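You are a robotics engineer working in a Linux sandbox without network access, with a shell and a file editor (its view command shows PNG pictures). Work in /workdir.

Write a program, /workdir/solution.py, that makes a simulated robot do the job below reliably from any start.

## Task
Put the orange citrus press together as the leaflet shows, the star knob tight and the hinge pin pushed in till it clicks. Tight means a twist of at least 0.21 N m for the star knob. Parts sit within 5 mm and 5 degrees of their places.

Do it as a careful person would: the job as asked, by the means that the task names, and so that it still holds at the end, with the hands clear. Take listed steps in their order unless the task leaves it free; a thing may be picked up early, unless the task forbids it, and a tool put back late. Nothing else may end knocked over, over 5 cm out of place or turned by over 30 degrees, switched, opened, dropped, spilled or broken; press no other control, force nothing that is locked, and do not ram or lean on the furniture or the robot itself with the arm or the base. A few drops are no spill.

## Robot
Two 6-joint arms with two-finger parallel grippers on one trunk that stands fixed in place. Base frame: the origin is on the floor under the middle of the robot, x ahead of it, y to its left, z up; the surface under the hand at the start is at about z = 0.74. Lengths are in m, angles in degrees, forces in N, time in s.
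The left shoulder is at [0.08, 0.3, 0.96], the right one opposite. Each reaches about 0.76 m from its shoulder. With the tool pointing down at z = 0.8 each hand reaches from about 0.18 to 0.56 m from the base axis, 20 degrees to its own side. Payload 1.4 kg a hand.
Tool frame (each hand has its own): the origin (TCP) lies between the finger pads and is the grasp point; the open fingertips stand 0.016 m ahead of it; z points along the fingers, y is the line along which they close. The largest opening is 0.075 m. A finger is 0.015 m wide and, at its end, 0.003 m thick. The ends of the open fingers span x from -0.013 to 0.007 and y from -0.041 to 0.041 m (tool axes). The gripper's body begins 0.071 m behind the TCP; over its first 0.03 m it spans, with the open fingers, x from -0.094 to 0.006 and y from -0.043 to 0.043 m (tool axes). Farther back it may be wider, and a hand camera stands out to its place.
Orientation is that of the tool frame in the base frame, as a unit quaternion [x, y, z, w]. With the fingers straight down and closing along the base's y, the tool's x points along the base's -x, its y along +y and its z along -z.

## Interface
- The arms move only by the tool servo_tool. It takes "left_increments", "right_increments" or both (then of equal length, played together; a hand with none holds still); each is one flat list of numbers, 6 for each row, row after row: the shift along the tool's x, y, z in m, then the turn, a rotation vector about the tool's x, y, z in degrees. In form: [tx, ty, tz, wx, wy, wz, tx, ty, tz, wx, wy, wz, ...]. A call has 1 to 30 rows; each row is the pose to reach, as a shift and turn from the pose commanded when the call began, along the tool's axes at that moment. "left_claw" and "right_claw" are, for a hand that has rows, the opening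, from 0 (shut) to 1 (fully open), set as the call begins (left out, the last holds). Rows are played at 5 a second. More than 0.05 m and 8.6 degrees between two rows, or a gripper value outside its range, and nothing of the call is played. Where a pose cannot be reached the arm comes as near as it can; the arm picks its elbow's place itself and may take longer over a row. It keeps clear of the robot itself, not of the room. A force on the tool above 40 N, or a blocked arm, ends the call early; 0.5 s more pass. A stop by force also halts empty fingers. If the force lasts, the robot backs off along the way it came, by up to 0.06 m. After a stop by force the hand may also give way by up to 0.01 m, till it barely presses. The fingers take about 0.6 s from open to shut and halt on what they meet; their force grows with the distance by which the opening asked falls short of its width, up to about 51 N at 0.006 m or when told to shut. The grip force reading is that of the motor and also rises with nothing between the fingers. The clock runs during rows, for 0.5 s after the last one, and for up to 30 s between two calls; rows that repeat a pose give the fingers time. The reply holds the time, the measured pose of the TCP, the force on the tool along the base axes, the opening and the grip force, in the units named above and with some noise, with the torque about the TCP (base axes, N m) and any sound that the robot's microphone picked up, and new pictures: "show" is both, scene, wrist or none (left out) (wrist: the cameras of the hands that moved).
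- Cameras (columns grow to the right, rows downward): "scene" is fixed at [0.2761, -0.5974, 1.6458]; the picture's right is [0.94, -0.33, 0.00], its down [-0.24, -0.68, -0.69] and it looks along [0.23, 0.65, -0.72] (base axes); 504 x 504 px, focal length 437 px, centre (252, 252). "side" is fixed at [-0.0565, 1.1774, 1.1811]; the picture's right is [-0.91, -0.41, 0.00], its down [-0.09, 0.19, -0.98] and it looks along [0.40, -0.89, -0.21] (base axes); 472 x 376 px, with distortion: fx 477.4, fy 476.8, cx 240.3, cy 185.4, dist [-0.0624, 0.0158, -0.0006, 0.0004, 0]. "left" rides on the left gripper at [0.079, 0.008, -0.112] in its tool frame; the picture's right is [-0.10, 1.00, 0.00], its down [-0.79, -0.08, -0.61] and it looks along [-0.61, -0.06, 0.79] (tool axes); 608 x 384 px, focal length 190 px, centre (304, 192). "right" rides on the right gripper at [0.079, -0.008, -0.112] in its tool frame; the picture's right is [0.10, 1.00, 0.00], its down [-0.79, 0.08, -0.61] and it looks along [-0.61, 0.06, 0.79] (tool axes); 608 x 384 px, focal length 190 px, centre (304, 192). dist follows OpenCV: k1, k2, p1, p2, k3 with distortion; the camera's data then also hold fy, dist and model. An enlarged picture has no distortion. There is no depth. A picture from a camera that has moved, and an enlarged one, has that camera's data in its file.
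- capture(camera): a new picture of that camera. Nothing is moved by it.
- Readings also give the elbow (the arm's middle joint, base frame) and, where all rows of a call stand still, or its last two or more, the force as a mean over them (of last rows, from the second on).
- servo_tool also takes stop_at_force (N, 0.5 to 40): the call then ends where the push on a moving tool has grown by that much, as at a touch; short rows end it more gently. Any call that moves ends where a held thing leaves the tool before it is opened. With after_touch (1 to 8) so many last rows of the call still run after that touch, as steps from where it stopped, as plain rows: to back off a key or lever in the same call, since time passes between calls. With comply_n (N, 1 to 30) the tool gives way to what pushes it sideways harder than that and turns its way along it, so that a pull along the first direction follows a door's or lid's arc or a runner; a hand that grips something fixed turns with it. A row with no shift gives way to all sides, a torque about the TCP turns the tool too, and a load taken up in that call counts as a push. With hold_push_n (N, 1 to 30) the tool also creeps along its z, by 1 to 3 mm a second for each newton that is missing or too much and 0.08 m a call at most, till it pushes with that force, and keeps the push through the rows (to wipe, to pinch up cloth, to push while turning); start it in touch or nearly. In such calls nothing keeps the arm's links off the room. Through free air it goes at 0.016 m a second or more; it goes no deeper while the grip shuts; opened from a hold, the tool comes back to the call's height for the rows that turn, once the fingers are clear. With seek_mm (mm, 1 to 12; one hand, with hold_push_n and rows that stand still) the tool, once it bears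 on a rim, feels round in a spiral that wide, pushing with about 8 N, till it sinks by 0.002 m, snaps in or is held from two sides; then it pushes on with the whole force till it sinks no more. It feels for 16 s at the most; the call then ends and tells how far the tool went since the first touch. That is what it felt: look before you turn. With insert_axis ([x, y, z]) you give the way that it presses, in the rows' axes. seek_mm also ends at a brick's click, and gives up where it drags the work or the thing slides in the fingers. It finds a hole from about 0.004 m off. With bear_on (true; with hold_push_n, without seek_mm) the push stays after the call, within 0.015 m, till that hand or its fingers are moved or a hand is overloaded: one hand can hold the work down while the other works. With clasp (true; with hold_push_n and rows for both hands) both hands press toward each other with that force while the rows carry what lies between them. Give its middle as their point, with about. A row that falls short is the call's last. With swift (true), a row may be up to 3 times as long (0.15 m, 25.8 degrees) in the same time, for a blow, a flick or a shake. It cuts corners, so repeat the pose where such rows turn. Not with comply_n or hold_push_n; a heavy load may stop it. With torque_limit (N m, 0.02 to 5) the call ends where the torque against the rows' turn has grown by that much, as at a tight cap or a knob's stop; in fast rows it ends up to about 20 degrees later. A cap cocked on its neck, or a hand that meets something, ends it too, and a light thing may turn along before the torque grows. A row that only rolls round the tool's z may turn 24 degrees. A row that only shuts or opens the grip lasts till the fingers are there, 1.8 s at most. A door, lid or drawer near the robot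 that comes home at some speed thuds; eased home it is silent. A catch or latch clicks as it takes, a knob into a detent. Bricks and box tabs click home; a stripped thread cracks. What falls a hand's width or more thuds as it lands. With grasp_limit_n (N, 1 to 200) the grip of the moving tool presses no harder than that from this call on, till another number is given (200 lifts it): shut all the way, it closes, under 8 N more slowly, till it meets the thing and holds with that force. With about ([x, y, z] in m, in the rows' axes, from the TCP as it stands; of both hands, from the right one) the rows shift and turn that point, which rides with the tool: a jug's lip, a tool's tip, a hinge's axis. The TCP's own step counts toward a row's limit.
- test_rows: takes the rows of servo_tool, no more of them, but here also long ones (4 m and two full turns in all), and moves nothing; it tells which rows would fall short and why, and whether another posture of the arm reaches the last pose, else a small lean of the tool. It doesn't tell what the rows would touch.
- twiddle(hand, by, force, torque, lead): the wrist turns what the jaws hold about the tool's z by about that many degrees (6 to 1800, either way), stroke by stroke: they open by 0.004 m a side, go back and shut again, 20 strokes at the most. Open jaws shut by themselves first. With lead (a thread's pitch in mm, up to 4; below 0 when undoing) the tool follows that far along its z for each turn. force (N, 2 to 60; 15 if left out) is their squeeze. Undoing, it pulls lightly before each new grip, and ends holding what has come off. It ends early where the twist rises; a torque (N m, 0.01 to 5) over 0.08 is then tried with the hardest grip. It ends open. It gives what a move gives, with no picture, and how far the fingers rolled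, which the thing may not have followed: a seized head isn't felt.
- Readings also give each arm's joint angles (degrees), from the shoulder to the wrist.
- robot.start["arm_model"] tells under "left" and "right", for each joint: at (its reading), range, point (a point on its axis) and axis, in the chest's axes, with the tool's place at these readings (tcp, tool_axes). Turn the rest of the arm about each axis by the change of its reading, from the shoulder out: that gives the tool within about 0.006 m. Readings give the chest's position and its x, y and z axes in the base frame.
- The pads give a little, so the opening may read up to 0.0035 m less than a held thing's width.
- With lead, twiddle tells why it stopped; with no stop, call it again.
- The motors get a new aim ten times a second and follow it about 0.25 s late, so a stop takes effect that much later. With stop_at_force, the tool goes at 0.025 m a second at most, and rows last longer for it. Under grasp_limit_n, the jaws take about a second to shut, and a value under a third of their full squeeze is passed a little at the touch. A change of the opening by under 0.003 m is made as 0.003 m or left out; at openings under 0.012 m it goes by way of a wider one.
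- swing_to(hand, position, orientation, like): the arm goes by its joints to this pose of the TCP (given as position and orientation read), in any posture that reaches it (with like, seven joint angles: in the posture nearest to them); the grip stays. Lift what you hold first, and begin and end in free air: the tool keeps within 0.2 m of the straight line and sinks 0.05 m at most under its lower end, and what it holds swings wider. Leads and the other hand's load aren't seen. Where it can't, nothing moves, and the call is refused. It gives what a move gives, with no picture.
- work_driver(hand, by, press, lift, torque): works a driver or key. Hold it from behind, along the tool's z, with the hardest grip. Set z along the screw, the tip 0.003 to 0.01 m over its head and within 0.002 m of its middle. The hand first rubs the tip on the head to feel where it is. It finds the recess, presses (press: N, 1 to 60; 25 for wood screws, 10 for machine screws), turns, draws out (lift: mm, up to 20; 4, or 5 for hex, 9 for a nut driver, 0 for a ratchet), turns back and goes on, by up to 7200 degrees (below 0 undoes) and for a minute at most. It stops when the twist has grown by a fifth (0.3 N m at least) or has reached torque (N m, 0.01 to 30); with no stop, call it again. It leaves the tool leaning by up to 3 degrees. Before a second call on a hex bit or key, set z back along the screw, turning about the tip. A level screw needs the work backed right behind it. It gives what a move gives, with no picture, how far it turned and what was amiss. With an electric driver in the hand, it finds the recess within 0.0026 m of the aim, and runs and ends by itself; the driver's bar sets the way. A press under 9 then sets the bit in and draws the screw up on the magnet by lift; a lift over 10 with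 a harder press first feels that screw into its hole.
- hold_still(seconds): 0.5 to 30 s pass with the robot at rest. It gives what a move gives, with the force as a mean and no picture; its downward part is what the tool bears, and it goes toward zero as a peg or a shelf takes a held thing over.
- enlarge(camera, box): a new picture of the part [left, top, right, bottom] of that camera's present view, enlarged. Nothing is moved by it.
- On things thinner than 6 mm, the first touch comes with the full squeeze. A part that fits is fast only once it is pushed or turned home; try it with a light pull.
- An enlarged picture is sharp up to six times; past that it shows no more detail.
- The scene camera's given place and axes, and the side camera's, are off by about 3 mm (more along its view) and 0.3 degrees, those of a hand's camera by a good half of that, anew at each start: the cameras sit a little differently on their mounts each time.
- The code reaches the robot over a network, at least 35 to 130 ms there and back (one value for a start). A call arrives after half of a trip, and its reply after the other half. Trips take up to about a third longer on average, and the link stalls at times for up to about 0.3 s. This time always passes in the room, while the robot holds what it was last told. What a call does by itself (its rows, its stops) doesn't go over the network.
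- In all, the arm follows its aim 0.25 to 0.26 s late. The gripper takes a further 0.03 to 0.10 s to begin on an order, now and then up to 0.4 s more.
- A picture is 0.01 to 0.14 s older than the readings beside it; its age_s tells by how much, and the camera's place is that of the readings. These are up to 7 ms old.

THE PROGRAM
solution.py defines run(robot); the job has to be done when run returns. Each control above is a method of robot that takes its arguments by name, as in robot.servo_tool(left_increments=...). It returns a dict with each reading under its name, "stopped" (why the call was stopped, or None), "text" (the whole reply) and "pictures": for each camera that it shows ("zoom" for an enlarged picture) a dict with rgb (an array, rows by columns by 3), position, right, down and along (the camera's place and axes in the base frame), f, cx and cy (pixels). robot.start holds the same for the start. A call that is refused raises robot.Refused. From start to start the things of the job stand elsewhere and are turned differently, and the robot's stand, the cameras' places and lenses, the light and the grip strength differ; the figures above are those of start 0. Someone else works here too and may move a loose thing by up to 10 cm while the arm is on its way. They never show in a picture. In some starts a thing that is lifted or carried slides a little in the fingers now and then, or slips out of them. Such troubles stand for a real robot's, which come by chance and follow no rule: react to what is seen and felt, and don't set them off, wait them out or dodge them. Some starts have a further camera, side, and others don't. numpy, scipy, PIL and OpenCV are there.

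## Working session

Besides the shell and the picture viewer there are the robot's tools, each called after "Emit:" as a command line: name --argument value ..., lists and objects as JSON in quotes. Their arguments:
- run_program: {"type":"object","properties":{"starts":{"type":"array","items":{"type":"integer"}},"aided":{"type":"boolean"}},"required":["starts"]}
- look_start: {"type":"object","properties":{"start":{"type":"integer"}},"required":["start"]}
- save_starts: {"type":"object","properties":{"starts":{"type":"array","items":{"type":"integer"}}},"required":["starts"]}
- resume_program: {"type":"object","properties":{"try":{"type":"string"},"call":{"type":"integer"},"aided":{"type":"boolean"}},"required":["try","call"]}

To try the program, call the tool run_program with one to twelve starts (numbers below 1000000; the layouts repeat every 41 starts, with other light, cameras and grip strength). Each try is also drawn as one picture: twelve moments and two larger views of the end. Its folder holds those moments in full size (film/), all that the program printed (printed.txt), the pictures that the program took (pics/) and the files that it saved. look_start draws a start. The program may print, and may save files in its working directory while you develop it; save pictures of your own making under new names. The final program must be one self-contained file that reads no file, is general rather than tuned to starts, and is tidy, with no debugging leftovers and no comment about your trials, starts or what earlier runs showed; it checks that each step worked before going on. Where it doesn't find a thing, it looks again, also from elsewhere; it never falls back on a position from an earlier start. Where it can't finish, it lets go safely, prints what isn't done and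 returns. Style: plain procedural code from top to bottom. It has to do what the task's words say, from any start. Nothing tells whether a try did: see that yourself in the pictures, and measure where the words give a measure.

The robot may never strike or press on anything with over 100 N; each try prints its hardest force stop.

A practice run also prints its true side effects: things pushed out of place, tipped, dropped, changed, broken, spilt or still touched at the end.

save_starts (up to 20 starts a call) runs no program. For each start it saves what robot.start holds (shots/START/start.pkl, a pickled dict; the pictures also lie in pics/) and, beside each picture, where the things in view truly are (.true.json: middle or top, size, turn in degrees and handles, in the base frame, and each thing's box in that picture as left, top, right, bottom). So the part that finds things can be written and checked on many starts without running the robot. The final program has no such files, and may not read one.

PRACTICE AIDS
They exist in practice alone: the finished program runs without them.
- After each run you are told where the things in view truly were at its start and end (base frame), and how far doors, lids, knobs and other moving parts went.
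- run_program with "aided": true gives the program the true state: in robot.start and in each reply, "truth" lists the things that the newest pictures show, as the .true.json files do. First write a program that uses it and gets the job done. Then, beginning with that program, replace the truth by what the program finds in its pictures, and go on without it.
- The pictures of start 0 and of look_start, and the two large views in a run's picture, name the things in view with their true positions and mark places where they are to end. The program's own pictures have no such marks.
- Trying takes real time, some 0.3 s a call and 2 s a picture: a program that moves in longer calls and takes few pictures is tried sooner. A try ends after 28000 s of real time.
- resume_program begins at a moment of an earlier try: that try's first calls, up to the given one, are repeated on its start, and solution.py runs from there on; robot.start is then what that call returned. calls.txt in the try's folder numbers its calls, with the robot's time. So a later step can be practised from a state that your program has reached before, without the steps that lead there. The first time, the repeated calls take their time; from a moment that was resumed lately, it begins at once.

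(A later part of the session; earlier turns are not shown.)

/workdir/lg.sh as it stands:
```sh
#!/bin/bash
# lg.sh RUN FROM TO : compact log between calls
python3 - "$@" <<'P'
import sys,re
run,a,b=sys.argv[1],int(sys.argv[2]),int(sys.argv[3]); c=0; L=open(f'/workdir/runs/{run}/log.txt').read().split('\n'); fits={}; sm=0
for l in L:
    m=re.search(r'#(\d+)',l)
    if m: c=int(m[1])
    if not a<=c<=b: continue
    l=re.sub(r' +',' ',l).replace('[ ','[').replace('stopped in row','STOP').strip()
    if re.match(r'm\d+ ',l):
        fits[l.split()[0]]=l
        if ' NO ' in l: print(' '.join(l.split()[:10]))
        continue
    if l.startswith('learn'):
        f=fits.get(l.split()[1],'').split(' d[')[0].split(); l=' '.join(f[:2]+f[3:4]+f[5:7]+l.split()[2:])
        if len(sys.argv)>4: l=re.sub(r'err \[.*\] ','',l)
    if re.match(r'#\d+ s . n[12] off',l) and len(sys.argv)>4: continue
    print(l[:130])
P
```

```bash
cd /workdir; wc -l src/*.py | head -30; cat src/j_steps.py
```

```text
   135 src/a_base.py
    88 src/b_mesh.py
   189 src/c_fit.py
   104 src/c_match.py
   156 src/d_parts.py
   179 src/e_world.py
    28 src/exp1.py
    17 src/exp2.py
    55 src/exp3.py
    48 src/exp4.py
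    37 src/exp5.py
   143 src/f_look.py
   164 src/g_search.py
   439 src/h_plan.py
   144 src/i_move.py
   839 src/j_steps.py
    41 src/x_motion0.py
    90 src/y_debug.py
     9 src/y_state.py
    23 src/z_aided.py
    16 src/z_feel.py
    28 src/z_knob.py
    29 src/z_pin.py
    14 src/z_pin2.py
     8 src/z_stand.py
    22 src/z_tap.py
     1 src/z_u.py
     6 src/z_until.py
  3052 total


# ---------------------------------------------------------------- finding everything

SEARCH_ORDER = ('board', 'stand', 'ring', 'lever', 'head', 'funnel', 'cone', 'pin', 'knob')


def missing():
    return [name for name in SEARCH_ORDER if name not in world['value']]


def find_in_press(camera, name):
    """Looks whether a missing part that has been handled sits in the press, home or anywhere on its way in."""
    if name not in set(MATE) & {tried[0] for tried in world['tried']} or not known('stand') or not in_press(MATE[name]):
        return False
    outs = np.arange(LOOSE.get(name, 0) / 2, MOUTH[name], 0.012)
    guesses = moved([place_of(name)] * len(outs), outs[:, None] * way_out(name))
    view, fits = photograph(camera, carried(guesses, MESH[name]['shell']).reshape(-1, 3), 0.025), []
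    for guess in guesses if view else ():
        believe_in_press(name, guess, spread(0.001, 1.5))
        fits.append(dict(best_fit(view, name, spread(0.005, (4, 7, 12))), guess=guess))
    forget(name)
    fits = [fit for fit in fits if convincing(fit) and fit['score'] > 0.45]
    if fits:
        best = max(fits, key=lambda fit: fit['evidence'])
        believe_in_press(name, best['guess'], spread(0.001, 1.5))
        learn(name, best)
    return known(name)


def look_for_missing(camera, views, wary=False):
    plan = plan_view(views, AREA)
    for name in missing():
        least = 0.6 if wary and name in ('knob', 'pin') else 0.3
        if not find_in_press(camera, name) and not find(camera, plan, name, RESTS[name], least) and name in FALLEN:
            find(camera, plan, name, FALLEN[name], max(least, 0.45))


def look_below(hand):
    """Looks for the smaller missing parts round the point at which a hand's camera is aimed."""
    eye = where(hand + ' camera')
    sight = unit(where(hand)[:3, 3] - 0.06 * UP - eye[:3, 3])
    names = [name for name in missing() if name in MATE and not find_in_press(hand, name)]
    if names and sight[2] < -0.4:
        middle = (eye[:3, 3] + sight * (BOARD_TOP - eye[2, 3]) / sight[2])[:2]
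        plan = plan_view([whole_view(hand)], np.array([middle - 0.12, middle + 0.12]))
        for name in names:
            find(hand, plan, name, RESTS[name] + FALLEN.get(name, []), 0.45)


def look_from_afar(wary):
    wide = photograph('scene', [(x, y, z) for x in AREA[:, 0] for y in AREA[:, 1] for z in (TABLE, 0.8)], 0)
    if not known('board'):
        find('scene', plan_view([wide], AREA), 'board', RESTS['board'], 0.3)
    near = photograph('scene', corners('board'), 0.07) if known('board') else None
    look_for_missing('scene', [view for view in (wide, near) if view], wary)


def survey(wanted):
    """Finds what is not known: from the scene camera with the arms out of the way, then from the hands' cameras.

    The small black parts have their likenesses. After trouble, a faint one counts only if nothing else is found."""
    for hand in HANDS:
        park(hand)
    look_from_afar(world['troubles'] > 0)
    for hand, azimuth in (('left', -35), ('right', 35), ('left', 0), ('right', 0)):
        if set(missing()) & {'board', 'stand', wanted} and not held_by(hand):
            travel(hand, arm_pose(hand, np.array([azimuth, 5, 75, 75, 0, 0])))
            look_for_missing(hand, [whole_view(hand)])
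            park(hand)
    if set(missing()) & {'board', 'stand', wanted}:
        world['empty'].clear()
        look_from_afar(False)
    for name in ('board', 'stand', wanted):
        if not known(name):
            raise Trouble('the ' + TITLE[name] + ' is nowhere to be seen')
    reach = max(corners(name)[:, 0].max() for name in ['board', 'stand'] + loose_parts()) + 0.03
    world['far'] = max(reach, world['far'] if world['tried'] else 0)


# ---------------------------------------------------------------- taking and putting down

SLIDE = spread((0.003, 0.001, 0.003), (2, 7, 2))


def in_grip(seat, covariance):
    """A doubt of shifts along the tool's axes and turns about its TCP, as it bears on a part that is held at seat."""
    lever_arm = np.eye(6)
    lever_arm[:3, 3:] = np.cross(seat[:3, 3], np.eye(3))
    return in_axes_of(seat, lever_arm @ covariance @ lever_arm.T)


def lying(name, T):
    """How surely a part that was put down at T lies there."""
    if name == 'stand':
        return in_axes_of(T, spread((0.005, 0.005, 0.0004), (0.12, 0.12, 3)))
    return in_axes_of(T, spread((0.004, 0.004, 0.002), (3, 3, 6))) + spread(0, (0, 0, 20 * (name == 'knob')))


def lose(name):
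    forget(name)
    raise Trouble('the ' + TITLE[name] + ' is not where it was')


def look_at(hand, name, slack):
    """Measures a part from where the hand is, or from farther out if the slab is in the way."""
    if gap(where(hand), lookout(hand, name, where(hand)))[0] > 0.01:
        glide(hand, lookout(hand, name, where(hand)))
    view = photograph(hand, corners(name), 0.015)
    if not measure(view, name, slack):
        if in_sight(view, name) and best_fit(view, name)['colour'] < 0.1:
            world['empty'].append((name, middle_of(name, where(name))))
        lose(name)


def measure_held(view, name):
    """Measures how a part sits in the fingers. Tells whether it is there, or at least hidden from view."""
    slide = in_grip(world['value'][name], SLIDE)
    doubt(name, slide / 50)
    return measure(view, name, slide) or not in_sight(view, name) or measure(view, name, 6 * slide)


def check_held(hand, view, name):
    if opening(hand) < 0.0005 or not measure_held(view, name):
        raise Trouble('the ' + TITLE[name] + ' is not in the fingers as it was')


def find_in_hand(hand, name):
    """Measures a held part that may have swung round between the fingers."""
    seat, best = world['value'][name], None
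    view = whole_view(hand)
    for angle in (0, -20, 20, -40, 40, -60, 60, -80, 80):
        guess = turn('y', angle) @ seat
        believe(name, guess, 2 * in_grip(guess, SLIDE), hand)
        found = dict(best_fit(view, name), guess=guess)
        if convincing(found) and (best is None or found['evidence'] > best['evidence'] + 2):
            best = found
    guess = best['guess'] if best else seat
    believe(name, guess, 2 * in_grip(guess, SLIDE), hand)
    if best:
        learn(name, best)
    return bool(best)


def approach(hand, name, grasp):
    """Brings the open hand to where it waits before a grasp, looking at the part from close by on the way."""
    def waiting():
        tool = where(name) @ grasp['T']
        tools = np.array([tool, tool @ stand_off(name)])
        cramped = name != 'stand' and gaps(hand, tools, open_for(grasp), obstacles(name)).min() < -0.0035
        if cramped or room(hand, tools).min() < -1.5:
            raise Trouble('the ' + TITLE[name] + ' lies otherwise than it seemed')
        return tools[1]

    park(other(hand))
    if name == 'stand':
        travel(hand, overlook(hand, name, waiting()), open_for(grasp))
        look_at(hand, name, lying(name, where(name)))
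    travel(hand, lookout(hand, name, waiting()), open_for(grasp))
    for _ in range(3):
        look_at(hand, name, lying(name, where(name)))
        if np.less(gap(where(hand), lookout(hand, name, waiting())), (0.004, 3)).all():
            break
        check_free(hand, glide(hand, lookout(hand, name, waiting())))
    if gap(where(hand), waiting())[0] > 0.006:
        check_free(hand, glide(hand, waiting()))


def take(hand, name, grasp):
    """Shuts the fingers on a part."""
    world['tried'].append((name, hand, grasp['T']))
    approach(hand, name, grasp)
    tool = where(name) @ grasp['T']
    near = tool @ blend(np.eye(4), stand_off(name), 0.1)
    if not glide(hand, near, 0.35, stop_at_force=16) or gap(where(hand), near)[0] > 0.009:
        glide(hand, tool @ stand_off(name))
        lose(name)
    settle(hand, tool, 0.001, 3)
    # The jaws centre the part and square it up; along the fingers it stays as it was met.
    off = offset_of(grasp['T'], inv(where(name)) @ where(hand)) * (1, 0, 1, 0, 1, 0)
    if not max(grasp['width'] / 2 - 0.002, 0.0005) < grip(hand, 0) < grasp['width'] + 0.005:
        grip(hand, open_for(grasp))
        glide(hand, tool @ stand_off(name))
        lose(name)
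    seat = inv(nudge(grasp['T'], off))
    believe(name, seat, in_grip(seat, spread((0.0012, 0.0008, 0.0012), (1, 2, 1.5))), hand)


def let_go(hand):
    relax(hand)
    grip(hand, min(opening(hand) + 0.012, 0.075))


def put_down(hand, name, spot, release=None):
    """Puts a part on the board at that spot. With release it is let go in that pose, from which it settles there."""
    release = spot if release is None else moved(release, (BOARD_TOP - apply(release, SURFACE[name])[:, 2].min()) * UP)
    turned = inv(release) @ handiest(hand, name, release, LIFT * UP)
    spot, release = spot @ turned, release @ turned
    travel(hand, moved(release, LIFT * UP) @ inv(world['value'][name]))
    measure_held(photograph(hand, corners(name), 0.02), name)
    settle(hand, moved(release, 0.012 * UP) @ inv(world['value'][name]), 0.002, 2)
    glide(hand, release @ inv(world['value'][name]), 0.15, stop_at_force=12)
    let_go(hand)
    believe(name, spot, lying(name, spot))
    glide(hand, where(hand) @ stand_off(name))
    look_at(hand, name, lying(name, spot))


def put_aside(hand, name):
    """Puts a part down wherever the hand can, as it holds it."""
    spots = free_spots(name, STEADY[name], 400)
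    costs = holding_costs(hand, name, spots) + [tilt_of(T) / 30 for T in spots]
    if not np.isfinite(costs).any():
        raise Trouble('there is no room to put the ' + TITLE[name] + ' down')
    put_down(hand, name, spots[costs.argmin()])


def give_up_holding(hand):
    """Lowers a part that sits in the fingers in an unknown way onto the board, and lets it go."""
    name = held_by(hand)
    spots = free_spots(name, [(0, 0)], 200)
    tools = np.array([pose(where(hand)[:3, :3], moved(spot, 0.1 * UP)[:3, 3]) for spot in spots]).reshape(-1, 4, 4)
    if len(tools):
        travel(hand, tools[room(hand, tools).argmax()])
    glide(hand, moved(where(hand), (BOARD_TOP + 0.02 - where(hand)[2, 3]) * UP), 0.2, stop_at_force=8)
    let_go(hand)
    forget(name)
    rise(hand, 0.1)


def drag_to(spot, keenness=0.8):
    """Sends the hand that holds the stand to this spot, and beyond it by a share of what the arm gives way.

    The stand is heavier than the arm may carry, so the table goes on bearing a part of it. Gives how far off it is."""
    aim, reading = world['aim']['left'], world['reading']['left']
    goal = reading_for('left', spot @ inv(world['value']['stand']))
    goal[:3, :3] = from_rotvec(keenness * rotvec(aim[:3, :3] @ reading[:3, :3].T)) @ goal[:3, :3]
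    goal[:2, 3] += keenness * (aim - reading)[:2, 3]
    if keenness:
        borne = -world['reply']['left_wrist_force'][2]
        goal[2, 3] = aim[2, 3] + np.clip((13.5 - borne) / 3000, -0.004, 0.004)
    rows = int(max(np.array(gap(aim, goal)) / (0.01, 5))) + 1
    servo('left', [blend(aim, goal, (k + 1) / rows) for k in range(rows)], onward=True)
    measure_held(photograph('left', corners('stand')), 'stand')
    return gap(upright(where('stand')) @ STAND_MIDDLE, spot @ STAND_MIDDLE)


def move_stand():
    """Slides the stand to where the left arm can work straight above it."""
    grasp, path = choose_stand_carry()
    swept = cKDTree(carried(path, MESH['stand base']['shell']).reshape(-1, 3))
    for name in loose_parts():
        if swept.query(corners(name))[0].min() < 0.012 and not over_board(corners(name), 0.01).all():
            return carry(name, keep_clear=swept)
    take('left', 'stand', grasp)
    world['drags'] += 1
    by = np.unwrap([yaw_of(where('stand'))] + [yaw_of(T) for T in path], period=360)
    path = stand_path(where('stand'), by[-1] - by[0])
    for _ in range(4):
        if world['reply']['left_wrist_force'][2] > -12:
            drag_to(path[0])
    for k, spot in enumerate(path[1:], 2):
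        within = (0.016, 9) if k < len(path) else (0.008, 5)
        if opening('left') < 0.012 or not any(np.less(drag_to(spot), within).all() for _ in range(5)):
            break
    for _ in range(2):
        drag_to(upright(where('stand')), 0)
    spot = upright(where('stand'))
    grip('left', open_for(grasp))
    believe('stand', spot, lying('stand', spot))
    glide('left', spot @ grasp['T'] @ stand_off('stand'))
    look_at('left', 'stand', 2 * lying('stand', spot))


# ---------------------------------------------------------------- fitting

NEARBY = dict(ring=['stand'], funnel=['ring', 'stand'], cone=['ring', 'funnel'], head=['ring', 'stand'],
              knob=['head'], lever=['head'], pin=['head', 'knob'])


def off_place(name):
    """How far a part is from its place: out along its way in, to the side, and the angle."""
    T = place_of(name)
    out = (where(name) - T)[:3, 3] @ way_out(name)
    angle = min(gap(where(name), T @ turned)[1] for turned in SYMMETRY[name])
    if name in ('funnel', 'cone', 'knob', 'pin'):
        axis = 0 if name == 'pin' else 2
        angle = np.degrees(np.arccos(min(where(name)[:3, axis] @ T[:3, axis], 1)))
    return out, np.linalg.norm((where(name) - T)[:3, 3] - out * way_out(name)), angle


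def in_fit(name):
    """Whether a part has gone through the mouth of its fit."""
    if not (known(name) and known(MATE[name]) and known('stand')):
        return False
    out, aside, angle = off_place(name)
    return -0.01 < out < MOUTH[name] - 0.004 and aside < 0.006 and angle < 12


def is_through():
    """Whether the pin is in the lever's eye, where it stays when it is let go."""
    return in_fit('pin') and off_place('pin')[0] < LOOSE['pin'] + 0.004


def is_seated(name):
    """Whether a part sits in its place, or, if it is still to be fastened, on its way there."""
    if not in_press(name) or not known('stand'):
        return in_press(name)
    out, aside, angle = off_place(name)
    if name == 'knob':
        return out < LOOSE[name] + 0.007 and aside < 0.004 and angle < 8
    if name == 'pin':
        return is_through()
    # All but the lever are centred by their fits once they are down and level.
    return np.hypot(out, aside * (1 if name == 'lever' else 0.4)) < 0.0042 and angle < 4.5


def measure_neighbours(view, name):
    """Measures the parts of the press round a part's place. Tells whether any of them was found."""
    return any([measure(view, part) for part in NEARBY[name]])


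def look_in_press(hand, name, slack):
< truncated lines 353-516 >
    if not look_in_press(hand, name, spread(0.004, 6)):
        lose(name)


def put_in(hand, name):
    """Puts a held part into the press: the pin as far as it goes easily, the knob till it is tight."""
    if name == 'knob':
        start_thread(hand)
        return screw_down(hand)
    turned = inv(place_of(name)) @ handiest(hand, name, place_of(name), ENTRY[name] * way_out(name))
    bring(hand, name, turned)
    slide_in(hand, name, turned)
    leave(hand, name)


# ---------------------------------------------------------------- the star knob

KNOB_GRASP = shift(0, 0, 0.027) @ turn('y', 180) @ shift(0.003)


def round_stud(grasp, first, last, out=0.0, lead=0.0):
    """Tool poses that turn clockwise about the stud from one angle to another, sinking by lead a turn."""
    angles = np.linspace(first, last, int(abs(last - first) / 5) + 2)
    poses = [shift(0, 0, out - lead * (a - first) / 360) @ turn('z', -a) for a in angles]
    return place_of('knob') @ np.array(poses) @ grasp


def longest_stroke(hand, grasp, out):
    """The angles between which the wrist can turn about the stud."""
    angles, tools = np.linspace(0, 360, 74), round_stud(grasp, 0, 360, out)
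    order = np.argsort(arm_joints(hand, tools)[0][:, 5])
    runs = np.split(order, np.flatnonzero(room(hand, tools)[order] < 5))
    run = max(runs, key=len)[1:]
    if len(run) < 15:
        raise Trouble('the wrist has no room to turn the star knob')
    return angles[run[0]], angles[run[0]] + (angles[run[-1]] - angles[run[0]]) % 360


def holds_fast(hand):
    """Tries with a light pull whether the thread has caught what the hand holds."""
    relax(hand)
    before = where(hand)
    glide(hand, moved(before, 0.009 * UP), 0.06, stop_at_force=9)
    return (where(hand) - before)[2, 3] < 0.004


def start_thread(hand):
    """Sets the held knob on its stud and turns it on with a light push."""
    first, last = longest_stroke(hand, inv(world['value']['knob']), LOOSE['knob'])
    turned, pressed = turn('z', -first), LOOSE['knob'] - 0.003
    bring(hand, 'knob', turned)
    for radius in (0.0015, 0.0025, 0.003, 0.002):
        sway_in(hand, 'knob', turned, pressed, radius, 1)
        look_at_fit(hand, 'knob')
        follow(hand, round_stud(inv(world['value']['knob']), first, last, pressed), onward=True, stop_at_force=20)
        look_at_fit(hand, 'knob')
        if holds_fast(hand):
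            return
        follow(hand, round_stud(inv(world['value']['knob']), last, first, ENTRY['knob']), 2, swift=True)
        line_up(hand, 'knob', turned, MOUTH['knob'] + 0.003)
    raise Trouble('the star knob does not catch on its thread')


def stud_angle(hand, first):
    """How far the hand is turned about the stud, counted like the angles of a stroke that begins at first."""
    return first + wrap(-yaw_of(inv(place_of('knob')) @ where(hand) @ inv(KNOB_GRASP)) - first - 120) + 120


def tighten(hand, first, last):
    """Turns on in small steps with the hardest grip while the twist rises. Tells whether the knob is tight."""
    grip(hand, 0)
    twists = []
    for angle in np.arange(stud_angle(hand, first) + 3, last, 3)[:20]:
        reply = servo(hand, [reading_for(hand, round_stud(KNOB_GRASP, angle, angle)[0])] * 2, onward=True)
        twists.append(reply[hand + '_ft_torque'][2])
        if len(twists) > 1 and min(twists[-2:]) > TIGHT:
            return opening(hand) > 0.025
        if len(twists) > 3 and max(twists[-3:]) < 0.13:
            break
    return False


def look_at_knob(hand):
    """Measures the knob, which has been turned on its stud. Gives how far up it is."""
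    guess = PLACE['knob'] @ shift(0, 0, np.clip(off_place('knob')[0] - 0.0006, 0, LOOSE['knob']))
    believe('knob', guess, spread((0.0003, 0.0003, 0.002), (0.5, 0.5, 20)), 'stand')
    if not look_in_press(hand, 'knob', spread(0.003, (10, 10, 0))) or off_place('knob')[2] > 8:
        lose('knob')
    return off_place('knob')[0]


def screw_down(hand):
    """Turns the knob, which has caught on its thread, stroke by stroke until it is tight.

    Far from its seat the strokes are quick, and the grip is so light that it would slip before it did harm."""
    first, last = longest_stroke(hand, KNOB_GRASP, 0)
    believe_in_press('knob', where('knob'), spread(0.001, 1))
    for _ in range(int(3600 / (last - first))):
        relax(hand)
        grip(hand, 0.06)
        follow(hand, round_stud(KNOB_GRASP, stud_angle(hand, first), first), 3, swift=True)
        far = look_at_knob(hand) > 0.0015
        settle(hand, round_stud(KNOB_GRASP, first, first)[0], 0.0012, 2)
        if grip(hand, 0, 12 if far else 200) < 0.025:
            continue
        stroke = round_stud(KNOB_GRASP, first, last, lead=0.00125)
        if not follow(hand, stroke, 2 if far else 1, onward=True, swift=far, torque_limit=0.2):
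            if tighten(hand, first, last):
                relax(hand)
                grip(hand, 0.06)
                if look_at_knob(hand) < 0.002:
                    world['fast'].add('knob')
                    return glide(hand, where(hand) @ stand_off('knob'))
    raise Trouble('the star knob does not screw down')


def return_to_knob():
    """Brings the open hand back round a knob that is on its stud."""
    first, _ = longest_stroke('left', KNOB_GRASP, 0)
    park('right')
    tool = round_stud(KNOB_GRASP, first, first)[0]
    travel('left', tool @ stand_off('knob'), 0.06)
    look_at_knob('left')
    glide('left', round_stud(KNOB_GRASP, first, first)[0], stop_at_force=12)


# ---------------------------------------------------------------- the hinge pin and the lever

def across_fork(grasp, span, above):
    """Where the fingers, so far apart, meet the pin's head and the fork.

    The far one ends so far above the pin's axis; the hand is tilted so that the near one reaches down to it."""
    far_end = shift(0.03, 0.0146, 0.0213 + above)
    level = shift(0, 0.0146 - span / 2) @ grasp['T'] @ shift(0, 0, -above)
    return where('head') @ far_end @ turn('x', 5) @ inv(far_end) @ level


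def pin_span():
    """From the end of the pin's head to the far side of the fork."""
    return HOME_SPAN + off_place('pin')[0]


def squeeze(hand, grasp, above):
    """Shuts the fingers in steps, keeping the far one where it is, and opens them. Gives how far apart they stayed."""
    for width in (0.064, 0.055, 0):
        span = max(min(width, pin_span()), HOME_SPAN, opening(hand) - 0.01)
        servo(hand, [reading_for(hand, across_fork(grasp, span, above))] * 3, width, onward=True)
        if width and opening(hand) > width + 0.004:
            grip(hand, 0)
            break
    span = opening(hand)
    grip(hand, 0.075)
    went = pin_span() - np.clip(span + 0.001, HOME_SPAN, pin_span())
    believe_in_press('pin', moved(where('pin'), -went * way_out('pin')), spread(0.0015, 2))
    return span


def choose_squeeze(above):
    """The hand that can best reach across the fork, and how it does so."""
    tree, ways = obstacles('pin'), []
    grasps = [g for turned in (0, 180) for g in pinch((30, 0, 21.3), 55, (0, 10, 20, 30), (16,), ('z', turned))]
    for hand in HANDS:
        for grasp in grasps:
            tools = np.array([across_fork(grasp, pin_span(), height) for height in (above, 0.04)])
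            if gaps(hand, tools, 0.075, tree).min() > 0:
                ways.append((min(room(hand, tools).min(), 8) - 4 * grasp['cost'], hand, grasp))
    if not ways or max(way[0] for way in ways) < -3:
        raise Trouble('no hand can reach the hinge pin')
    return max(ways, key=lambda way: way[0])[1:]


def click_pin():
    """Squeezes the pin home between the fingers, so that the push does not tip the stand.

    The far finger has to stay just clear of the hole, where the pin's tip comes out."""
    above = 0.0055
    hand, grasp = choose_squeeze(above)
    park(other(hand))
    travel(hand, across_fork(grasp, pin_span(), 0.03), 0.075)
    for _ in range(4):
        for height in (above + 0.012, above + 0.009, above):
            if not look_in_press(hand, 'pin', spread((0.005, 0.001, 0.001), 2)):
                lose('pin')
            settle(hand, across_fork(grasp, pin_span(), height), 0.0006, 3)
        world['heard'] = 0
        span = squeeze(hand, grasp, above)
        if world['heard']:
            world['fast'].add('pin')
            break
        above += 0.0015 * (0.054 < span < 0.06) - 0.0015 * (span < 0.045)
    glide(hand, across_fork(grasp, pin_span(), 0.05))
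    look_in_press(hand, 'pin', spread((0.005, 0.001, 0.001), 2))
    if 'pin' not in world['fast']:
        raise Trouble('the hinge pin does not click')


def straighten_lever():
    """The lever has play in the fork, so the pin may push it askew. The jaws set it straight with a light grip."""
    grasps, tree = [grasp for grasp in grasps_of('lever') if grasp['fits']], obstacles('lever')
    costs = np.array([hold_costs(hand, 'lever', place_of('lever')[None], grasps, tree, least_gap=-0.002)[0][0]
                      for hand in HANDS])
    hand, grasp = HANDS[costs.argmin() // len(grasps)], grasps[costs.argmin() % len(grasps)]
    if np.isinf(costs.min()):
        raise Trouble('no hand can reach the lever')
    park(other(hand))
    travel(hand, place_of('lever') @ grasp['T'] @ stand_off('lever'), 0.04)
    for _ in range(4):
        believe_in_press('lever', place_of('lever'), spread(0.0005, (1.5, 1.5, 2.5)))
        if not look_in_press(hand, 'lever', spread(0.001, 3)):
            raise Trouble('the lever is not to be seen in the fork')
        straight = blend(place_of('lever'), where('stand') @ PLACE['lever'], 0.5)
        _, halfway_aside, _ = apply(inv(straight) @ where('lever'), (0.09, 0, 0))
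        if abs(halfway_aside) < 0.002:
            return world['fast'].add('lever')
        glide(hand, straight @ grasp['T'] @ shift(0, 0, -0.004), stop_at_force=12)
        settle(hand, straight @ grasp['T'], 0.0006)
        grip(hand, 0, 8)
        grip(hand, 0.04)
        glide(hand, straight @ grasp['T'] @ stand_off('lever'))
    raise Trouble('the lever does not stay straight')


# ---------------------------------------------------------------- carrying

def withdraw(hand):
    """Lifts what the hand holds clear: out of its fit if it is in it, else a little way up. Lets go if it sticks."""
    name, start = held_by(hand), where(hand)
    relax(hand)
    out, aside, _ = off_place(name) if known(MATE[name]) and known('stand') else (1, 1, 0)
    if aside < 0.015 and -0.01 < out < ENTRY[name]:
        glide(hand, moved(where(hand), (ENTRY[name] + 0.006 - out) * way_out(name)), 0.2)
    else:
        rise(hand, LIFT)
    if gap(world['aim'][hand], world['reading'][hand])[0] > 0.01 and world['reply'][hand + '_wrist_force'][2] < -12:
        glide(hand, start, 0.2)
        let_go(hand)
        glide(hand, where(hand) @ stand_off(name))
        lose(name)


def carry(name, keep_clear=None):
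    """Takes a part and fits it, or brings it to a spot from which it can be fitted, or clears the way for that."""
    way = choose_carry(name, keep_clear)
    hand, name = way['hand'], way['name']
    take(hand, name, way['grasp'])
    if name == 'ring' and in_fit(name):
        lower(hand, name, np.eye(4))
        return leave(hand, name)
    withdraw(hand)
    if way.get('rough'):
        give_up_holding(hand)
        raise Trouble('the ' + TITLE[name] + ' cannot be fitted from the way it lies')
    check_held(hand, photograph(hand, corners(name), 0.02), name)
    if way['spot'] is not None:
        put_down(hand, name, way['spot'], way['release'] if name == 'knob' else None)
    elif can_fit(hand, name):
        put_in(hand, name)
    else:
        shun_last_grasp(2)
        put_aside(hand, name)


def can_fit(hand, name):
    return np.isfinite(holding_costs(hand, name, place_of(name)[None], ENTRY[name] * way_out(name))[0])


# ---------------------------------------------------------------- the job

def is_done(name):
    return name in world['fast'] or (name not in LOOSE and is_seated(name))


def recover():
    """After trouble: gets the hands clear, and finds out what they still hold and what lies under them."""
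    for hand in HANDS:
        name = held_by(hand)
        if name and (opening(hand) < 0.0005 or name == 'stand'):
            forget(name)
        elif name and (is_through() if name == 'pin' else in_fit(name)):
            leave(hand, name)
        if held_by(hand):
            withdraw(hand)
            if not find_in_hand(hand, name):
                give_up_holding(hand)
        elif not is_parked(hand):
            grip(hand, max(opening(hand), 0.02) + 0.02 * (name == 'stand'))
            rise(hand, 0.05)
            look_below(hand)


def next_step():
    """Does the next thing to be done, leaving alone what lies under later parts. Tells whether there was one."""
    last = max(k for k, name in enumerate(PARTS) if in_press(name))
    left = PARTS[last + (last == 0 or is_done(PARTS[last])):]
    name = left[0] if left else 'stand'
    holder = next((hand for hand in HANDS if held_by(hand)), None)
    if 'lever' in world['fast']:
        return False
    if set(missing()) & {'board', 'stand', name}:
        survey(name)
    elif not left:
        straighten_lever()
    elif holder and held_by(holder) == name and world['troubles'] % 2 and can_fit(holder, name):
        put_in(holder, name)
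    elif holder:
        put_aside(holder, held_by(holder))
    elif name == 'ring' and not stand_is_handy() and world['drags'] < 8:
        move_stand()
    elif name == 'pin' and is_seated(name):
        click_pin()
    elif name == 'knob' and is_seated(name):
        return_to_knob()
        screw_down('left')
    else:
        carry(name)
    return True


def let_go_safely(hand):
    """Puts down what the hand still holds, and takes it out of the way."""
    for step in (lambda: put_aside(hand, held_by(hand)), lambda: give_up_holding(hand), lambda: let_go(hand)):
        try:
            if held_by(hand):
                step()
        except (Trouble, world['robot'].Refused):
            pass
    try:
        park(hand)
    except (Trouble, world['robot'].Refused):
        rise(hand, 0.08)


def run(robot):
    begin(robot)
    for hand in HANDS:
        rise(hand, 1.01 - where(hand)[2, 3])
    troubles = []
    for _ in range(60):
        try:
            if world['troubled']:
                world['troubled'] = False
                recover()
            if len(troubles) > 15 or troubles[-5:] == 5 * (troubles[-1:] or ['']) or not next_step():
                break
        except (Trouble, robot.Refused) as trouble:
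            troubles.append(str(trouble))
            world.update(troubled=True, troubles=len(troubles))
    for hand in HANDS:
        let_go_safely(hand)
    undone = [TITLE[name] for name in PARTS[1:] if not is_done(name)]
    if undone or 'lever' not in world['fast']:
        print('Not done: ' + ', '.join(undone or ['setting the lever straight']) + '.', *troubles[-1:])
```

```bash
cd /workdir; ./lg.sh 041_start523 181 330 q | cut -c1-150 | head -120; ls runs/041_start523 | head -20; ls runs/041_start523 | wc -l
```

```text
m179 #181 ring sc0.57 ev25 off 1.0 0.5 1.1
m180 #181 funnel sc0.43 ev21 off 0.1 1.2 0.4
m181 #181 cone sc0.42 ev19 off 1.5 0.9 0.9
next_step() #181
take(left head lean0 w33) #181
#182 s l n24 w=53 off [1.5 -1.2 3.2] 1.0 F[-5 3 1] tq0.09 w53.2
m183 #183 head sc0.82 ev39
#184 s l n6 16 off [-0.1 1.3 -0.8] 0.4 F[1 0 1] tq0.01 w53.2
#186 s l n3 on w=0 200 off [-0.6 -0.3 -0.8] 0.3 F[-4 2 1] tq0.02 w32.4
#187 s l n1 on off [0. -0. -0.] 0.0 F[-3 2 2] tq0.02 w32.4
#188 s l n5 off [0.3 -0.5 -4.7] 0.2 F[1 0 -2] tq0.04 w32.4
m185 #189 head sc0.67 ev14
bring(left head .) #189
#190 s l n13 off [1.5 -1.4 1.3] 0.6 F[-2 0 -3] tq-0.03 w32.4
m187 #191 head sc0.72 ev17 off 34.8 76.6 32.8
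m189 #192 ring sc0.41 ev14 off 1.0 0.5 1.1
m190 #192 stand sc0.66 ev72
#193 s l n8 off [0.4 1.1 1.3] 0.6 F[1 -1 1] tq-0.03 w32.4
line_up(left head . 0.053) #193
m191 #194 head sc0.68 ev15 off 60.7 1.2 0.5
m193 #194 ring sc0.51 ev20 off 1.0 0.4 1.0
m194 #194 stand sc0.68 ev62
m195 #199 head sc0.67 ev14 off 53.1 0.4 0.1
m197 #199 ring sc0.53 ev17 off 1.0 0.4 1.0
m198 #199 stand sc0.69 ev59
#200 s l n6 12 off [-0. 0. -0.2] 0.2 F[2 0 -1] tq0.02 w32.4
line_up(left head . 0.031) #200
m199 #201 head sc0.67 ev15 off 32.0 0.6 0.4
m201 #201 ring sc0.66 ev12 off 0.9 0.3 0.9
m202 #201 stand sc0.71 ev46
slide_in(left head .) #202
#203 s l n7 14 off [0.3 0.9 1.6] 0.2 F[0 0 0] tq0.00 w32.4
m203 #204 head sc0.66 ev15 off 20.8 0.7 0.2
m205 #204 ring sc0.56 ev12 off 0.9 0.2 0.9
m206 #204 stand sc0.68 ev39
lower(left head .) #204
#205 s l n8 14 off [-0.1 -0.3 1.1] 0.3 F[0 0 1] tq-0.02 w32.4
m207 #206 head sc0.59 ev12 off 0.4 0.2 0.6
m209 #206 ring sc0.55 ev9 off 0.9 0.2 0.9
m210 #206 stand sc0.65 ev31
leave(left head) #206
#207 s l n1 on off [-0. -0.3 -0.2] 0.1 F[-2 1 0] tq-0.01 w32.4
#208 s l n3 on w=44 200 off [-0. -0.2 -0.2] 0.1 F[-1 0 0] tq0.02 w44.3
#209 s l n6 off [1.4 0.2 -1.5] 0.1 F[-1 -2 -1] tq0.00 w44.3
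m211 #210 ring sc0.52 ev12 off 0.9 0.2 0.9
m212 #210 stand sc0.72 ev50
m213 #210 head sc0.61 ev24 off 0.3 0.4 0.4
next_step() #210
take(left knob lean150 w32) #210
#211 s l n25 w=52 off [-1.8 -1. 2.1] 0.3 F[-1 0 1] tq0.02 w51.3
m215 #212 knob sc0.74 ev12
m217 #214 knob sc0.75 ev13
#215 s l n5 16 off [-0.4 -1.1 0.5] 0.3 F[0 0 1] tq0.01 w51.3
#219 s l n3 on w=0 200 off [2.4 -0.2 1.5] 0.6 F[-2 2 1] tq-0.02 w41.0 STOP 1 (left hand): the force on the tool passed its limit a
#220 s l n3 on w=52 200 off [2.6 -1.7 0.9] 0.8 F[0 0 2] tq-0.01 w51.8
#221 s l n5 off [-2.9 3.4 -3.8] 0.9 F[1 1 -1] tq-0.02 w52.1
TROUBLE the star knob is not where it was
recover() #221
#222 s l n3 on w=52 200 off [-2.8 3.3 -3.8] 0.9 F[1 0 -2] tq0.01 w52.1
#223 s l n6 off [-0.3 -0.6 0.8] 0.3 F[4 -2 -2] tq0.03 w52.1
look_below(left) #223
find(left . knob . 0.45) #224
m221 #225 l knob NO sc0.27 ev2 su1 co0.68 len101
m222 #225 l knob NO sc0.27 ev3 su0 co0.80 len103
m223 #225 l knob NO sc0.21 ev-0 su2 co0.69 len98
m224 #225 l knob NO sc0.25 ev1 su1 co0.73 len101
m225 #225 l knob NO sc0.27 ev2 su1 co0.75 len104
m226 #225 l knob NO sc0.26 ev1 su2 co0.74 len102
m227 #225 l knob NO sc0.26 ev1 su1 co0.86 len102
m228 #225 l knob NO sc0.29 ev-3 su6 co0.80 len98
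m229 #225 l knob NO sc0.31 ev3 su1 co0.75 len101
m230 #225 l knob NO sc0.26 ev1 su1 co0.69 len102
m231 #225 l knob NO sc0.25 ev2 su1 co0.81 len97
m232 #225 l knob NO sc0.24 ev1 su2 co0.76 len97
m233 #225 l knob NO sc0.19 ev1 su0 co0.75 len99
m234 #225 l knob NO sc0.28 ev1 su2 co0.90 len102
m235 #225 l knob NO sc0.29 ev2 su1 co0.70 len102
m236 #225 l knob NO sc0.37 ev2 su3 co0.66 len102
m237 #225 l knob NO sc0.25 ev-0 su3 co0.82 len100
m238 #225 l knob NO sc0.23 ev-3 su5 co0.84 len100
m239 #225 l knob NO sc0.25 ev-2 su5 co0.81 len102
m240 #225 l knob NO sc0.25 ev1 su1 co0.70 len99
m220 #225 knob sc0.76 ev14
cpu 4.3s
next_step() #225
take(left knob lean30 w30) #225
#226 s l n4 w=50 off [-0.2 -0.6 -0.2] 0.5 F[2 -1 0] tq0.03 w48.9
m241 #227 knob sc0.74 ev12
#228 s l n5 16 off [-0.2 -2.3 0.8] 0.3 F[0 -1 1] tq0.00 w48.9
#231 s l n3 on w=0 200 off [1.2 -0.2 0.6] 0.4 F[1 -2 0] tq0.03 w30.8
#232 s l n1 on off [0.9 -0.7 0.1] 0.3 F[-2 2 2] tq-0.01 w30.8
#233 s l n5 off [0. 1. -3.3] 0.3 F[2 -1 -3] tq0.01 w30.8
m243 #234 knob sc0.79 ev11
put_down(left knob . .) #234
#235 s l n7 off [1.6 0.5 4.6] 0.5 F[-1 4 1] tq0.00 w30.8
m245 #236 knob sc0.94 ev15
#237 s l n5 off [0.6 -0.6 -0.9] 0.1 F[0 1 1] tq-0.03 w30.8
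#238 s l n5 12 off [0.2 -0.1 -0.4] 0.4 F[-1 0 2] tq0.02 w30.8
#239 s l n1 on off [0. -0. 0.] 0.0 F[0 1 2] tq0.00 w30.8
#240 s l n3 on w=43 200 off [-0.5 -0.1 -0.5] 0.3 F[0 0 1] tq-0.02 w42.9
#241 s l n5 off [0.6 0.6 -1.9] 0.2 F[0 -1 -3] tq-0.01 w42.9
m247 #242 knob sc0.91 ev18
next_step() #242
take(left knob lean0 w30) #242
#243 s l n15 w=50 off [-1.3 -0.9 -0.1] 0.3 F[3 -3 -1] tq-0.04 w50.0
#244 s l n14 on w=50 off [0.3 -2.2 1.8] 0.6 F[1 -2 0] tq0.00 w50.0
m249 #245 knob sc0.65 ev10
m251 #247 l knob NO sc0.60 ev2 su9 co0.99 len99
m252 #247 knob~ sc0.62 ev11
#248 s l n5 16 off [-0.1 0.1 1.4] 0.1 F[2 0 0] tq-0.02 w50.0
#250 s l n3 on w=0 200 off [-5.1 3.9 0.2] 1.3 F[-3 2 2] tq-0.03 w30.8
#251 s l n2 on off [-0.4 0.2 0.3] 0.4 F[-3 2 1] tq-0.06 w30.8
#252 s l n5 off [1.2 -0.8 -4.2] 0.3 F[0 0 -2] tq-0.03 w30.8
m253 #253 l knob NO sc0.41 ev2 su2 co0.95 len64
m254 #253 l knob~ NO sc0.43 ev2 su3 co0.90 len60
start_thread(left) #253
bring(left knob .) #253
#254 s l n11 off [-1.2 1. 1.2] 0.3 F[2 -2 -1] tq-0.03 w30.8
m255 #255 l knob NO sc0.37 ev1 su2 co0.95 len47
m256 #255 l knob~ NO sc0.33 ev-1 su3 co1.00 len50
calls.txt
film
film.png
fits.pkl
log.txt
pics
printed.txt
solution.py
steps.pkl
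v005.jpg
v006.jpg
v007.jpg
v008.jpg
v009.jpg
v010.jpg
v011.jpg
v012.jpg
v013.jpg
v014.jpg
v015.jpg
296
```

```bash
cd /workdir; sed -n 350,520p src/j_steps.py
```

```text
def tool_for(name, turned, out):
    """The tool pose at which the held part is so far out from its place."""
    return moved(place_of(name) @ turned, out * way_out(name)) @ inv(world['value'][name])


def check_reach(hand, name, turned, out):
    if room(hand, tool_for(name, turned, out)) < -2:
        raise Trouble('the ' + TITLE[name] + ' has slid so far in the fingers that it cannot be fitted')


def line_up(hand, name, turned, out):
    for _ in range(4):
        look_at_fit(hand, name)
        check_reach(hand, name, turned, out)
        distance, angle = gap(where(hand), tool_for(name, turned, out))
        settle(hand, tool_for(name, turned, out))
        if distance < 0.002 and angle < 1:
            break


def sideways(name):
    """The two directions across a part's way in; the lever has room enough along the fork."""
    ahead = where('stand')[:3, 0]
    return np.array([np.cross(way_out(name), ahead), ahead * (0.3 if name == 'lever' else 0.9)])


def sway_in(hand, name, turned, end, radius, calls=2):
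    """Goes in slowly, swaying to all sides, so that a part that lands on an edge finds its way before it bears hard."""
    rows = []
    for k in range(1, 30 * calls + 1):
        s = k / (30 * calls)
        sway = radius * min(1, k / 7, 6 * (1 - s)) * np.array([np.sin(2 * np.pi * k / 7), np.cos(2 * np.pi * k / 9)])
        out = MOUTH[name] + 0.002 + s * (end - MOUTH[name] - 0.002)
        rows.append(reading_for(hand, moved(tool_for(name, turned, out), sway @ sideways(name))))
    for k, some in enumerate(np.split(np.array(rows), calls)):
        if servo(hand, some, onward=k > 0, stop_at_force=16)['stopped']:
            break


def feel_in(hand, name, turned, end):
    """Goes in by small steps, each from where the hand has got to, until a held part is so far out from its place.

    Where it gets no farther it feels round in a spiral. The soft joints' lag is made up for, within bounds."""
    stuck, ahead = 0, np.zeros(3)
    while stuck < 24 and off_place(name)[0] > end:
        out = off_place(name)[0]
        sway = 0.0005 * np.sqrt(stuck) * np.array([np.sin(stuck), np.cos(stuck)]) @ sideways(name)
        goal = moved(tool_for(name, turned, out - 0.0015), sway)
        if servo(hand, [reading_for(hand, moved(goal, ahead))], onward=True, stop_at_force=16)['stopped']:
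            break
        ahead = np.clip(ahead + 0.7 * (goal - where(hand))[:3, 3], (-0.004, -0.004, -0.006), 0.004)
        stuck += out - off_place(name)[0] < 0.0005


def bring(hand, name, turned):
    """Brings a held part, turned in that way, to the mouth of its fit. Shortly before, both are looked at."""
    travel(hand, tool_for(name, turned, ENTRY[name] + 0.006), short_by=0.07)
    check_held(hand, photograph(hand, corners(name), 0.02), name)
    measure_neighbours(photograph_fit(hand, name), name)
    check_reach(hand, name, turned, ENTRY[name])
    travel(hand, tool_for(name, turned, ENTRY[name] + 0.006))
    if ENTRY[name] - MOUTH[name] > 0.01:
        line_up(hand, name, turned, ENTRY[name])
    glide(hand, tool_for(name, turned, MOUTH[name] + 0.004), 0.2, stop_at_force=12)
    line_up(hand, name, turned, MOUTH[name] + 0.003)


def through_mouth(hand, name, turned, attempt):
    """Puts a held part a little way into its fit. Tells whether it went in."""
    if name == 'lever' or (name == 'pin' and attempt):
        sway_in(hand, name, turned, MOUTH[name] - 0.0075, (0.0018, 0.0025, 0.003)[attempt % 3])
    elif name == 'funnel' or attempt:
        feel_in(hand, name, turned, MOUTH[name] - 0.0065)
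    else:
        glide(hand, tool_for(name, turned, MOUTH[name] - 0.009), 0.08, stop_at_force=14)
    look_at_fit(hand, name)
    return in_fit(name)


def lower(hand, name, turned):
    """Pushes a held part on through its fit. Tells whether it got to its place.

    The ring arm wedges on the column if it tilts, so it goes down in stages and is levelled between them."""
    for _ in range(8 if name == 'ring' else 1):
        out, _, angle = off_place(name)
        if name == 'ring' and angle > 1.5:
            relax(hand)
            settle(hand, tool_for(name, turned, out), 0.0015, 2)
        stage = out - 0.014 if name == 'ring' and out > 0.055 else -0.001
        glide(hand, tool_for(name, turned, stage), 0.12, stop_at_force=14)
        look_at_fit(hand, name)
        if off_place(name)[0] < 0.004:
            return True
    return False


def push_through(hand, name, turned):
    """Pushes the held pin on through the lever's eye. Tells whether its tip got to the far ear.

    The push is brisk and short, since a lasting one of that force would tip the stand."""
    for beyond in (0.005, 0.007, 0.008):
        if off_place(name)[0] > 0.021:
            settle(hand, tool_for(name, turned, 0.03), 0.001, 2)
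            look_at_fit(hand, name)
        home = moved(where(hand), -off_place(name)[0] * way_out(name))
        servo(hand, [reading_for(hand, moved(home, out * way_out(name))) for out in (-beyond, 0.013, 0.013, 0.013)])
        relax(hand)
        doubt(hand, FLEX)
        look_at_fit(hand, name)
        if off_place(name)[0] < LOOSE[name] + 0.002:
            break
    return is_through()


def slide_in(hand, name, turned):
    """Brings a held part through the mouth of its fit into its place.

    The ring arm is never drawn back up the column, since it would jam there and lift the stand."""
    push_on = push_through if name == 'pin' else lower
    for attempt in range(5):
        if through_mouth(hand, name, turned, attempt) and (push_on(hand, name, turned) or name == 'ring'):
            return
        relax(hand)
        glide(hand, moved(where(hand), (MOUTH[name] + 0.004 - off_place(name)[0]) * way_out(name)), 0.2)
        line_up(hand, name, turned, MOUTH[name] + 0.003)
    raise Trouble('the ' + TITLE[name] + ' does not go in')


def leave(hand, name):
    """Lets go of a part in the press and looks at how it sits."""
    let_go(hand)
    turned = min(SYMMETRY[name], key=lambda turned: gap(place_of(name) @ turned, where(name))[1])
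    out = off_place(name)[0] * (name in LOOSE or off_place(name)[0] > 0.005)
    believe_in_press(name, moved(place_of(name) @ turned, out * way_out(name)), spread(0.001, 1.5))
    glide(hand, where(hand) @ stand_off(name))
    for slack in (spread(0.004, 6), spread(0.01, 20)):
        if look_in_press(hand, name, slack) and is_seated(name):
            return
    if not look_in_press(hand, name, spread(0.004, 6)):
        lose(name)


def put_in(hand, name):
    """Puts a held part into the press: the pin as far as it goes easily, the knob till it is tight."""
    if name == 'knob':
        start_thread(hand)
        return screw_down(hand)
    turned = inv(place_of(name)) @ handiest(hand, name, place_of(name), ENTRY[name] * way_out(name))
    bring(hand, name, turned)
    slide_in(hand, name, turned)
    leave(hand, name)


# ---------------------------------------------------------------- the star knob

KNOB_GRASP = shift(0, 0, 0.027) @ turn('y', 180) @ shift(0.003)


def round_stud(grasp, first, last, out=0.0, lead=0.0):
    """Tool poses that turn clockwise about the stud from one angle to another, sinking by lead a turn."""
    angles = np.linspace(first, last, int(abs(last - first) / 5) + 2)
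    poses = [shift(0, 0, out - lead * (a - first) / 360) @ turn('z', -a) for a in angles]
    return place_of('knob') @ np.array(poses) @ grasp


def longest_stroke(hand, grasp, out):
    """The angles between which the wrist can turn about the stud."""
    angles, tools = np.linspace(0, 360, 74), round_stud(grasp, 0, 360, out)
    order = np.argsort(arm_joints(hand, tools)[0][:, 5])
    runs = np.split(order, np.flatnonzero(room(hand, tools)[order] < 5))
    run = max(runs, key=len)[1:]
```

```bash
cd /workdir; ./lg.sh 041_start523 242 330 | cut -c1-170 | head -90; ls runs/041_start523/v2[3-6]*.jpg; tail -5 runs/041_start523/printed.txt
```

```text
m247 #242 knob sc0.91 ev18
next_step() #242
take(left knob lean0 w30) #242
#243 s l n15 w=50 off [-1.3 -0.9 -0.1] 0.3 F[3 -3 -1] tq-0.04 w50.0
#244 s l n14 on w=50 off [0.3 -2.2 1.8] 0.6 F[1 -2 0] tq0.00 w50.0
m249 #245 knob sc0.65 ev10
#246 s l n2 off [-2.1 0.7 -1.6] 1.0 F[2 -2 1] tq-0.05 w50.0
m251 #247 l knob NO sc0.60 ev2 su9 co0.99 len99
m252 #247 knob~ sc0.62 ev11
#248 s l n5 16 off [-0.1 0.1 1.4] 0.1 F[2 0 0] tq-0.02 w50.0
#249 s l n1 off [0. 0.2 0.4] 0.1 F[-3 3 3] tq-0.02 w50.0
#250 s l n3 on w=0 200 off [-5.1 3.9 0.2] 1.3 F[-3 2 2] tq-0.03 w30.8
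#251 s l n2 on off [-0.4 0.2 0.3] 0.4 F[-3 2 1] tq-0.06 w30.8
#252 s l n5 off [1.2 -0.8 -4.2] 0.3 F[0 0 -2] tq-0.03 w30.8
m253 #253 l knob NO sc0.41 ev2 su2 co0.95 len64
m254 #253 l knob~ NO sc0.43 ev2 su3 co0.90 len60
start_thread(left) #253
bring(left knob .) #253
#254 s l n11 off [-1.2 1. 1.2] 0.3 F[2 -2 -1] tq-0.03 w30.8
m255 #255 l knob NO sc0.37 ev1 su2 co0.95 len47
m256 #255 l knob~ NO sc0.33 ev-1 su3 co1.00 len50
m257 #256 head sc0.53 ev7 off 0.3 0.5 0.6
#257 s l n7 off [0.4 -0.3 0.3] 0.3 F[3 0 1] tq0.00 w30.8
#258 s l n3 12 off [-1.6 -0.5 2.3] 0.3 F[0 0 0] tq-0.04 w30.8
line_up(left knob . 0.015) #258
m258 #259 l knob NO sc0.46 ev-5 su9 co0.81 len61
m259 #259 l knob~ NO sc0.45 ev2 su2 co0.85 len58
m260 #259 head sc0.51 ev21 off 0.3 0.5 0.6
#260 s l n1 off [-0.5 0.3 -0.4] 0.5 F[2 0 0] tq0.05 w30.8
m261 #261 l knob NO sc0.46 ev-4 su9 co0.85 len60
m262 #261 l knob~ NO sc0.47 ev2 su2 co0.92 len58
m263 #261 head sc0.49 ev16 off 0.3 0.5 0.5
sway_in(left knob . 0.005 0.0015 .) #261
#262 s l n30 16 off [-0.9 -1.2 0.6] 0.3 F[2 -1 6] tq0.03 w30.8
m264 #263 l knob NO sc0.41 ev-4 su8 co0.82 len61
m265 #263 l knob~ NO sc0.45 ev2 su2 co0.83 len59
m266 #263 head sc0.46 ev16 off 0.3 0.5 0.6
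#264 s l n18 on 20 off [-1.7 1. 1.6] 0.7 F[-2 1 5] tq0.02 w30.8
#265 s l n18 on 20 off [2.2 -1.7 0.5] 1.0 F[-2 -1 4] tq0.02 w30.8
m267 #266 l knob NO sc0.42 ev-6 su10 co0.56 len60
m268 #266 l knob~ NO sc0.46 ev-0 su5 co0.54 len58
m269 #266 head sc0.53 ev13 off 0.3 0.6 0.6
#267 s l n2 on off [0.3 -1. -0. ] 0.2 F[-1 0 5] tq0.02 w30.8
#268 s l n7 9 off [0.2 0.2 -1.2] 0.1 F[-1 1 -1] tq-0.01 w30.8
caught False
#269 s l n10 True off [0.5 -0.1 0.4] 0.6 F[4 -2 1] tq-0.06 w30.8
#270 s l n10 on True off [-1.3 -0.6 -0.5] 0.6 F[3 0 1] tq-0.06 w30.8
line_up(left knob . 0.015) #270
m270 #271 l knob NO sc0.42 ev-2 su6 co0.84 len60
m271 #271 l knob~ NO sc0.47 ev3 su2 co0.86 len55
m272 #271 head sc0.51 ev20 off 0.3 0.6 0.6
#272 s l n1 off [-1.1 -0. 0.3] 0.1 F[4 0 1] tq0.00 w30.8
#273 s l n1 off [-0.3 -0.2 0.4] 0.2 F[2 -1 2] tq-0.04 w30.8
#274 s l n1 off [0.1 0.5 -0.7] 0.1 F[0 0 -1] tq-0.02 w30.8
sway_in(left knob . 0.005 0.0025 .) #274
#275 s l n30 16 off [1.4 0.3 0.7] 0.6 F[2 0 3] tq0.01 w30.8
m273 #276 l knob NO sc0.38 ev-2 su5 co0.84 len59
m274 #276 l knob~ NO sc0.41 ev2 su2 co0.83 len58
m275 #276 head sc0.47 ev13 off 0.3 0.6 0.7
#277 s l n18 on 20 off [1.2 0. 1.3] 0.9 F[-4 0 0] tq0.08 w30.8
#278 s l n18 on 20 off [3.3 -1. 0.7] 1.1 F[2 -3 5] tq0.01 w30.8
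m276 #279 l knob NO sc0.42 ev-3 su7 co0.54 len57
m277 #279 l knob~ NO sc0.45 ev1 su3 co0.56 len58
m278 #279 head sc0.52 ev14 off 0.3 0.7 0.7
#280 s l n2 on off [0.6 -0.9 -0.1] 0.3 F[0 0 5] tq-0.03 w30.8
#281 s l n7 9 off [0.6 0.1 -1.3] 0.3 F[0 1 -2] tq-0.02 w30.8
caught False
#282 s l n10 True off [0.6 0.3 1.8] 0.4 F[-4 0 -3] tq-0.04 w30.8
#283 s l n10 on True off [-0.1 1.2 0.9] 0.5 F[-1 0 -3] tq-0.01 w30.8
line_up(left knob . 0.015) #283
m279 #284 l knob NO sc0.44 ev-2 su6 co0.83 len57
m280 #284 l knob~ NO sc0.44 ev3 su1 co0.86 len66
m281 #284 head sc0.51 ev21 off 0.3 0.7 0.7
#285 s l n1 off [-1.2 -0.6 -0.7] 0.1 F[3 0 2] tq-0.03 w30.8
#286 s l n1 off [-0.2 -0.4 0.1] 0.1 F[-3 1 -2] tq-0.05 w30.8
m282 #287 l knob NO sc0.45 ev-1 su6 co0.87 len60
m283 #287 l knob~ NO sc0.45 ev2 su2 co0.86 len57
m284 #287 head sc0.50 ev19 off 0.3 0.7 0.7
sway_in(left knob . 0.005 0.003 .) #287
#288 s l n30 16 off [0.4 0.5 0.8] 0.5 F[1 0 1] tq-0.03 w30.8
m285 #289 l knob NO sc0.40 ev-1 su4 co0.83 len59
m286 #289 l knob~ NO sc0.42 ev3 su1 co0.80 len65
m287 #289 head sc0.48 ev17 off 0.3 0.7 0.7
#290 s l n18 on 20 off [0.7 0.4 1.4] 1.0 F[-3 1 1] tq0.06 w30.8
#291 s l n18 on 20 off [2.1 -0.7 0.9] 0.9 F[2 -2 0] tq0.04 w30.8
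m288 #292 l knob NO sc0.43 ev-2 su6 co0.55 len57
m289 #292 l knob~ NO sc0.46 ev1 su3 co0.59 len56
m290 #292 head sc0.51 ev13 off 0.3 0.7 0.7
#293 s l n2 on off [0.8 -0. 0.2] 0.4 F[-1 0 -1] tq0.01 w30.8
#294 s l n7 9 off [0.3 -0. -0.7] 0.3 F[-1 0 -2] tq-0.01 w30.8
runs/041_start523/v234.jpg
runs/041_start523/v236.jpg
runs/041_start523/v242.jpg
runs/041_start523/v245.jpg
runs/041_start523/v247.jpg
runs/041_start523/v253.jpg
runs/041_start523/v255.jpg
runs/041_start523/v256.jpg
runs/041_start523/v259.jpg
runs/041_start523/v261.jpg
runs/041_start523/v263.jpg
runs/041_start523/v266.jpg
Not done: star knob, lever, hinge pin. the star knob does not catch on its thread
```

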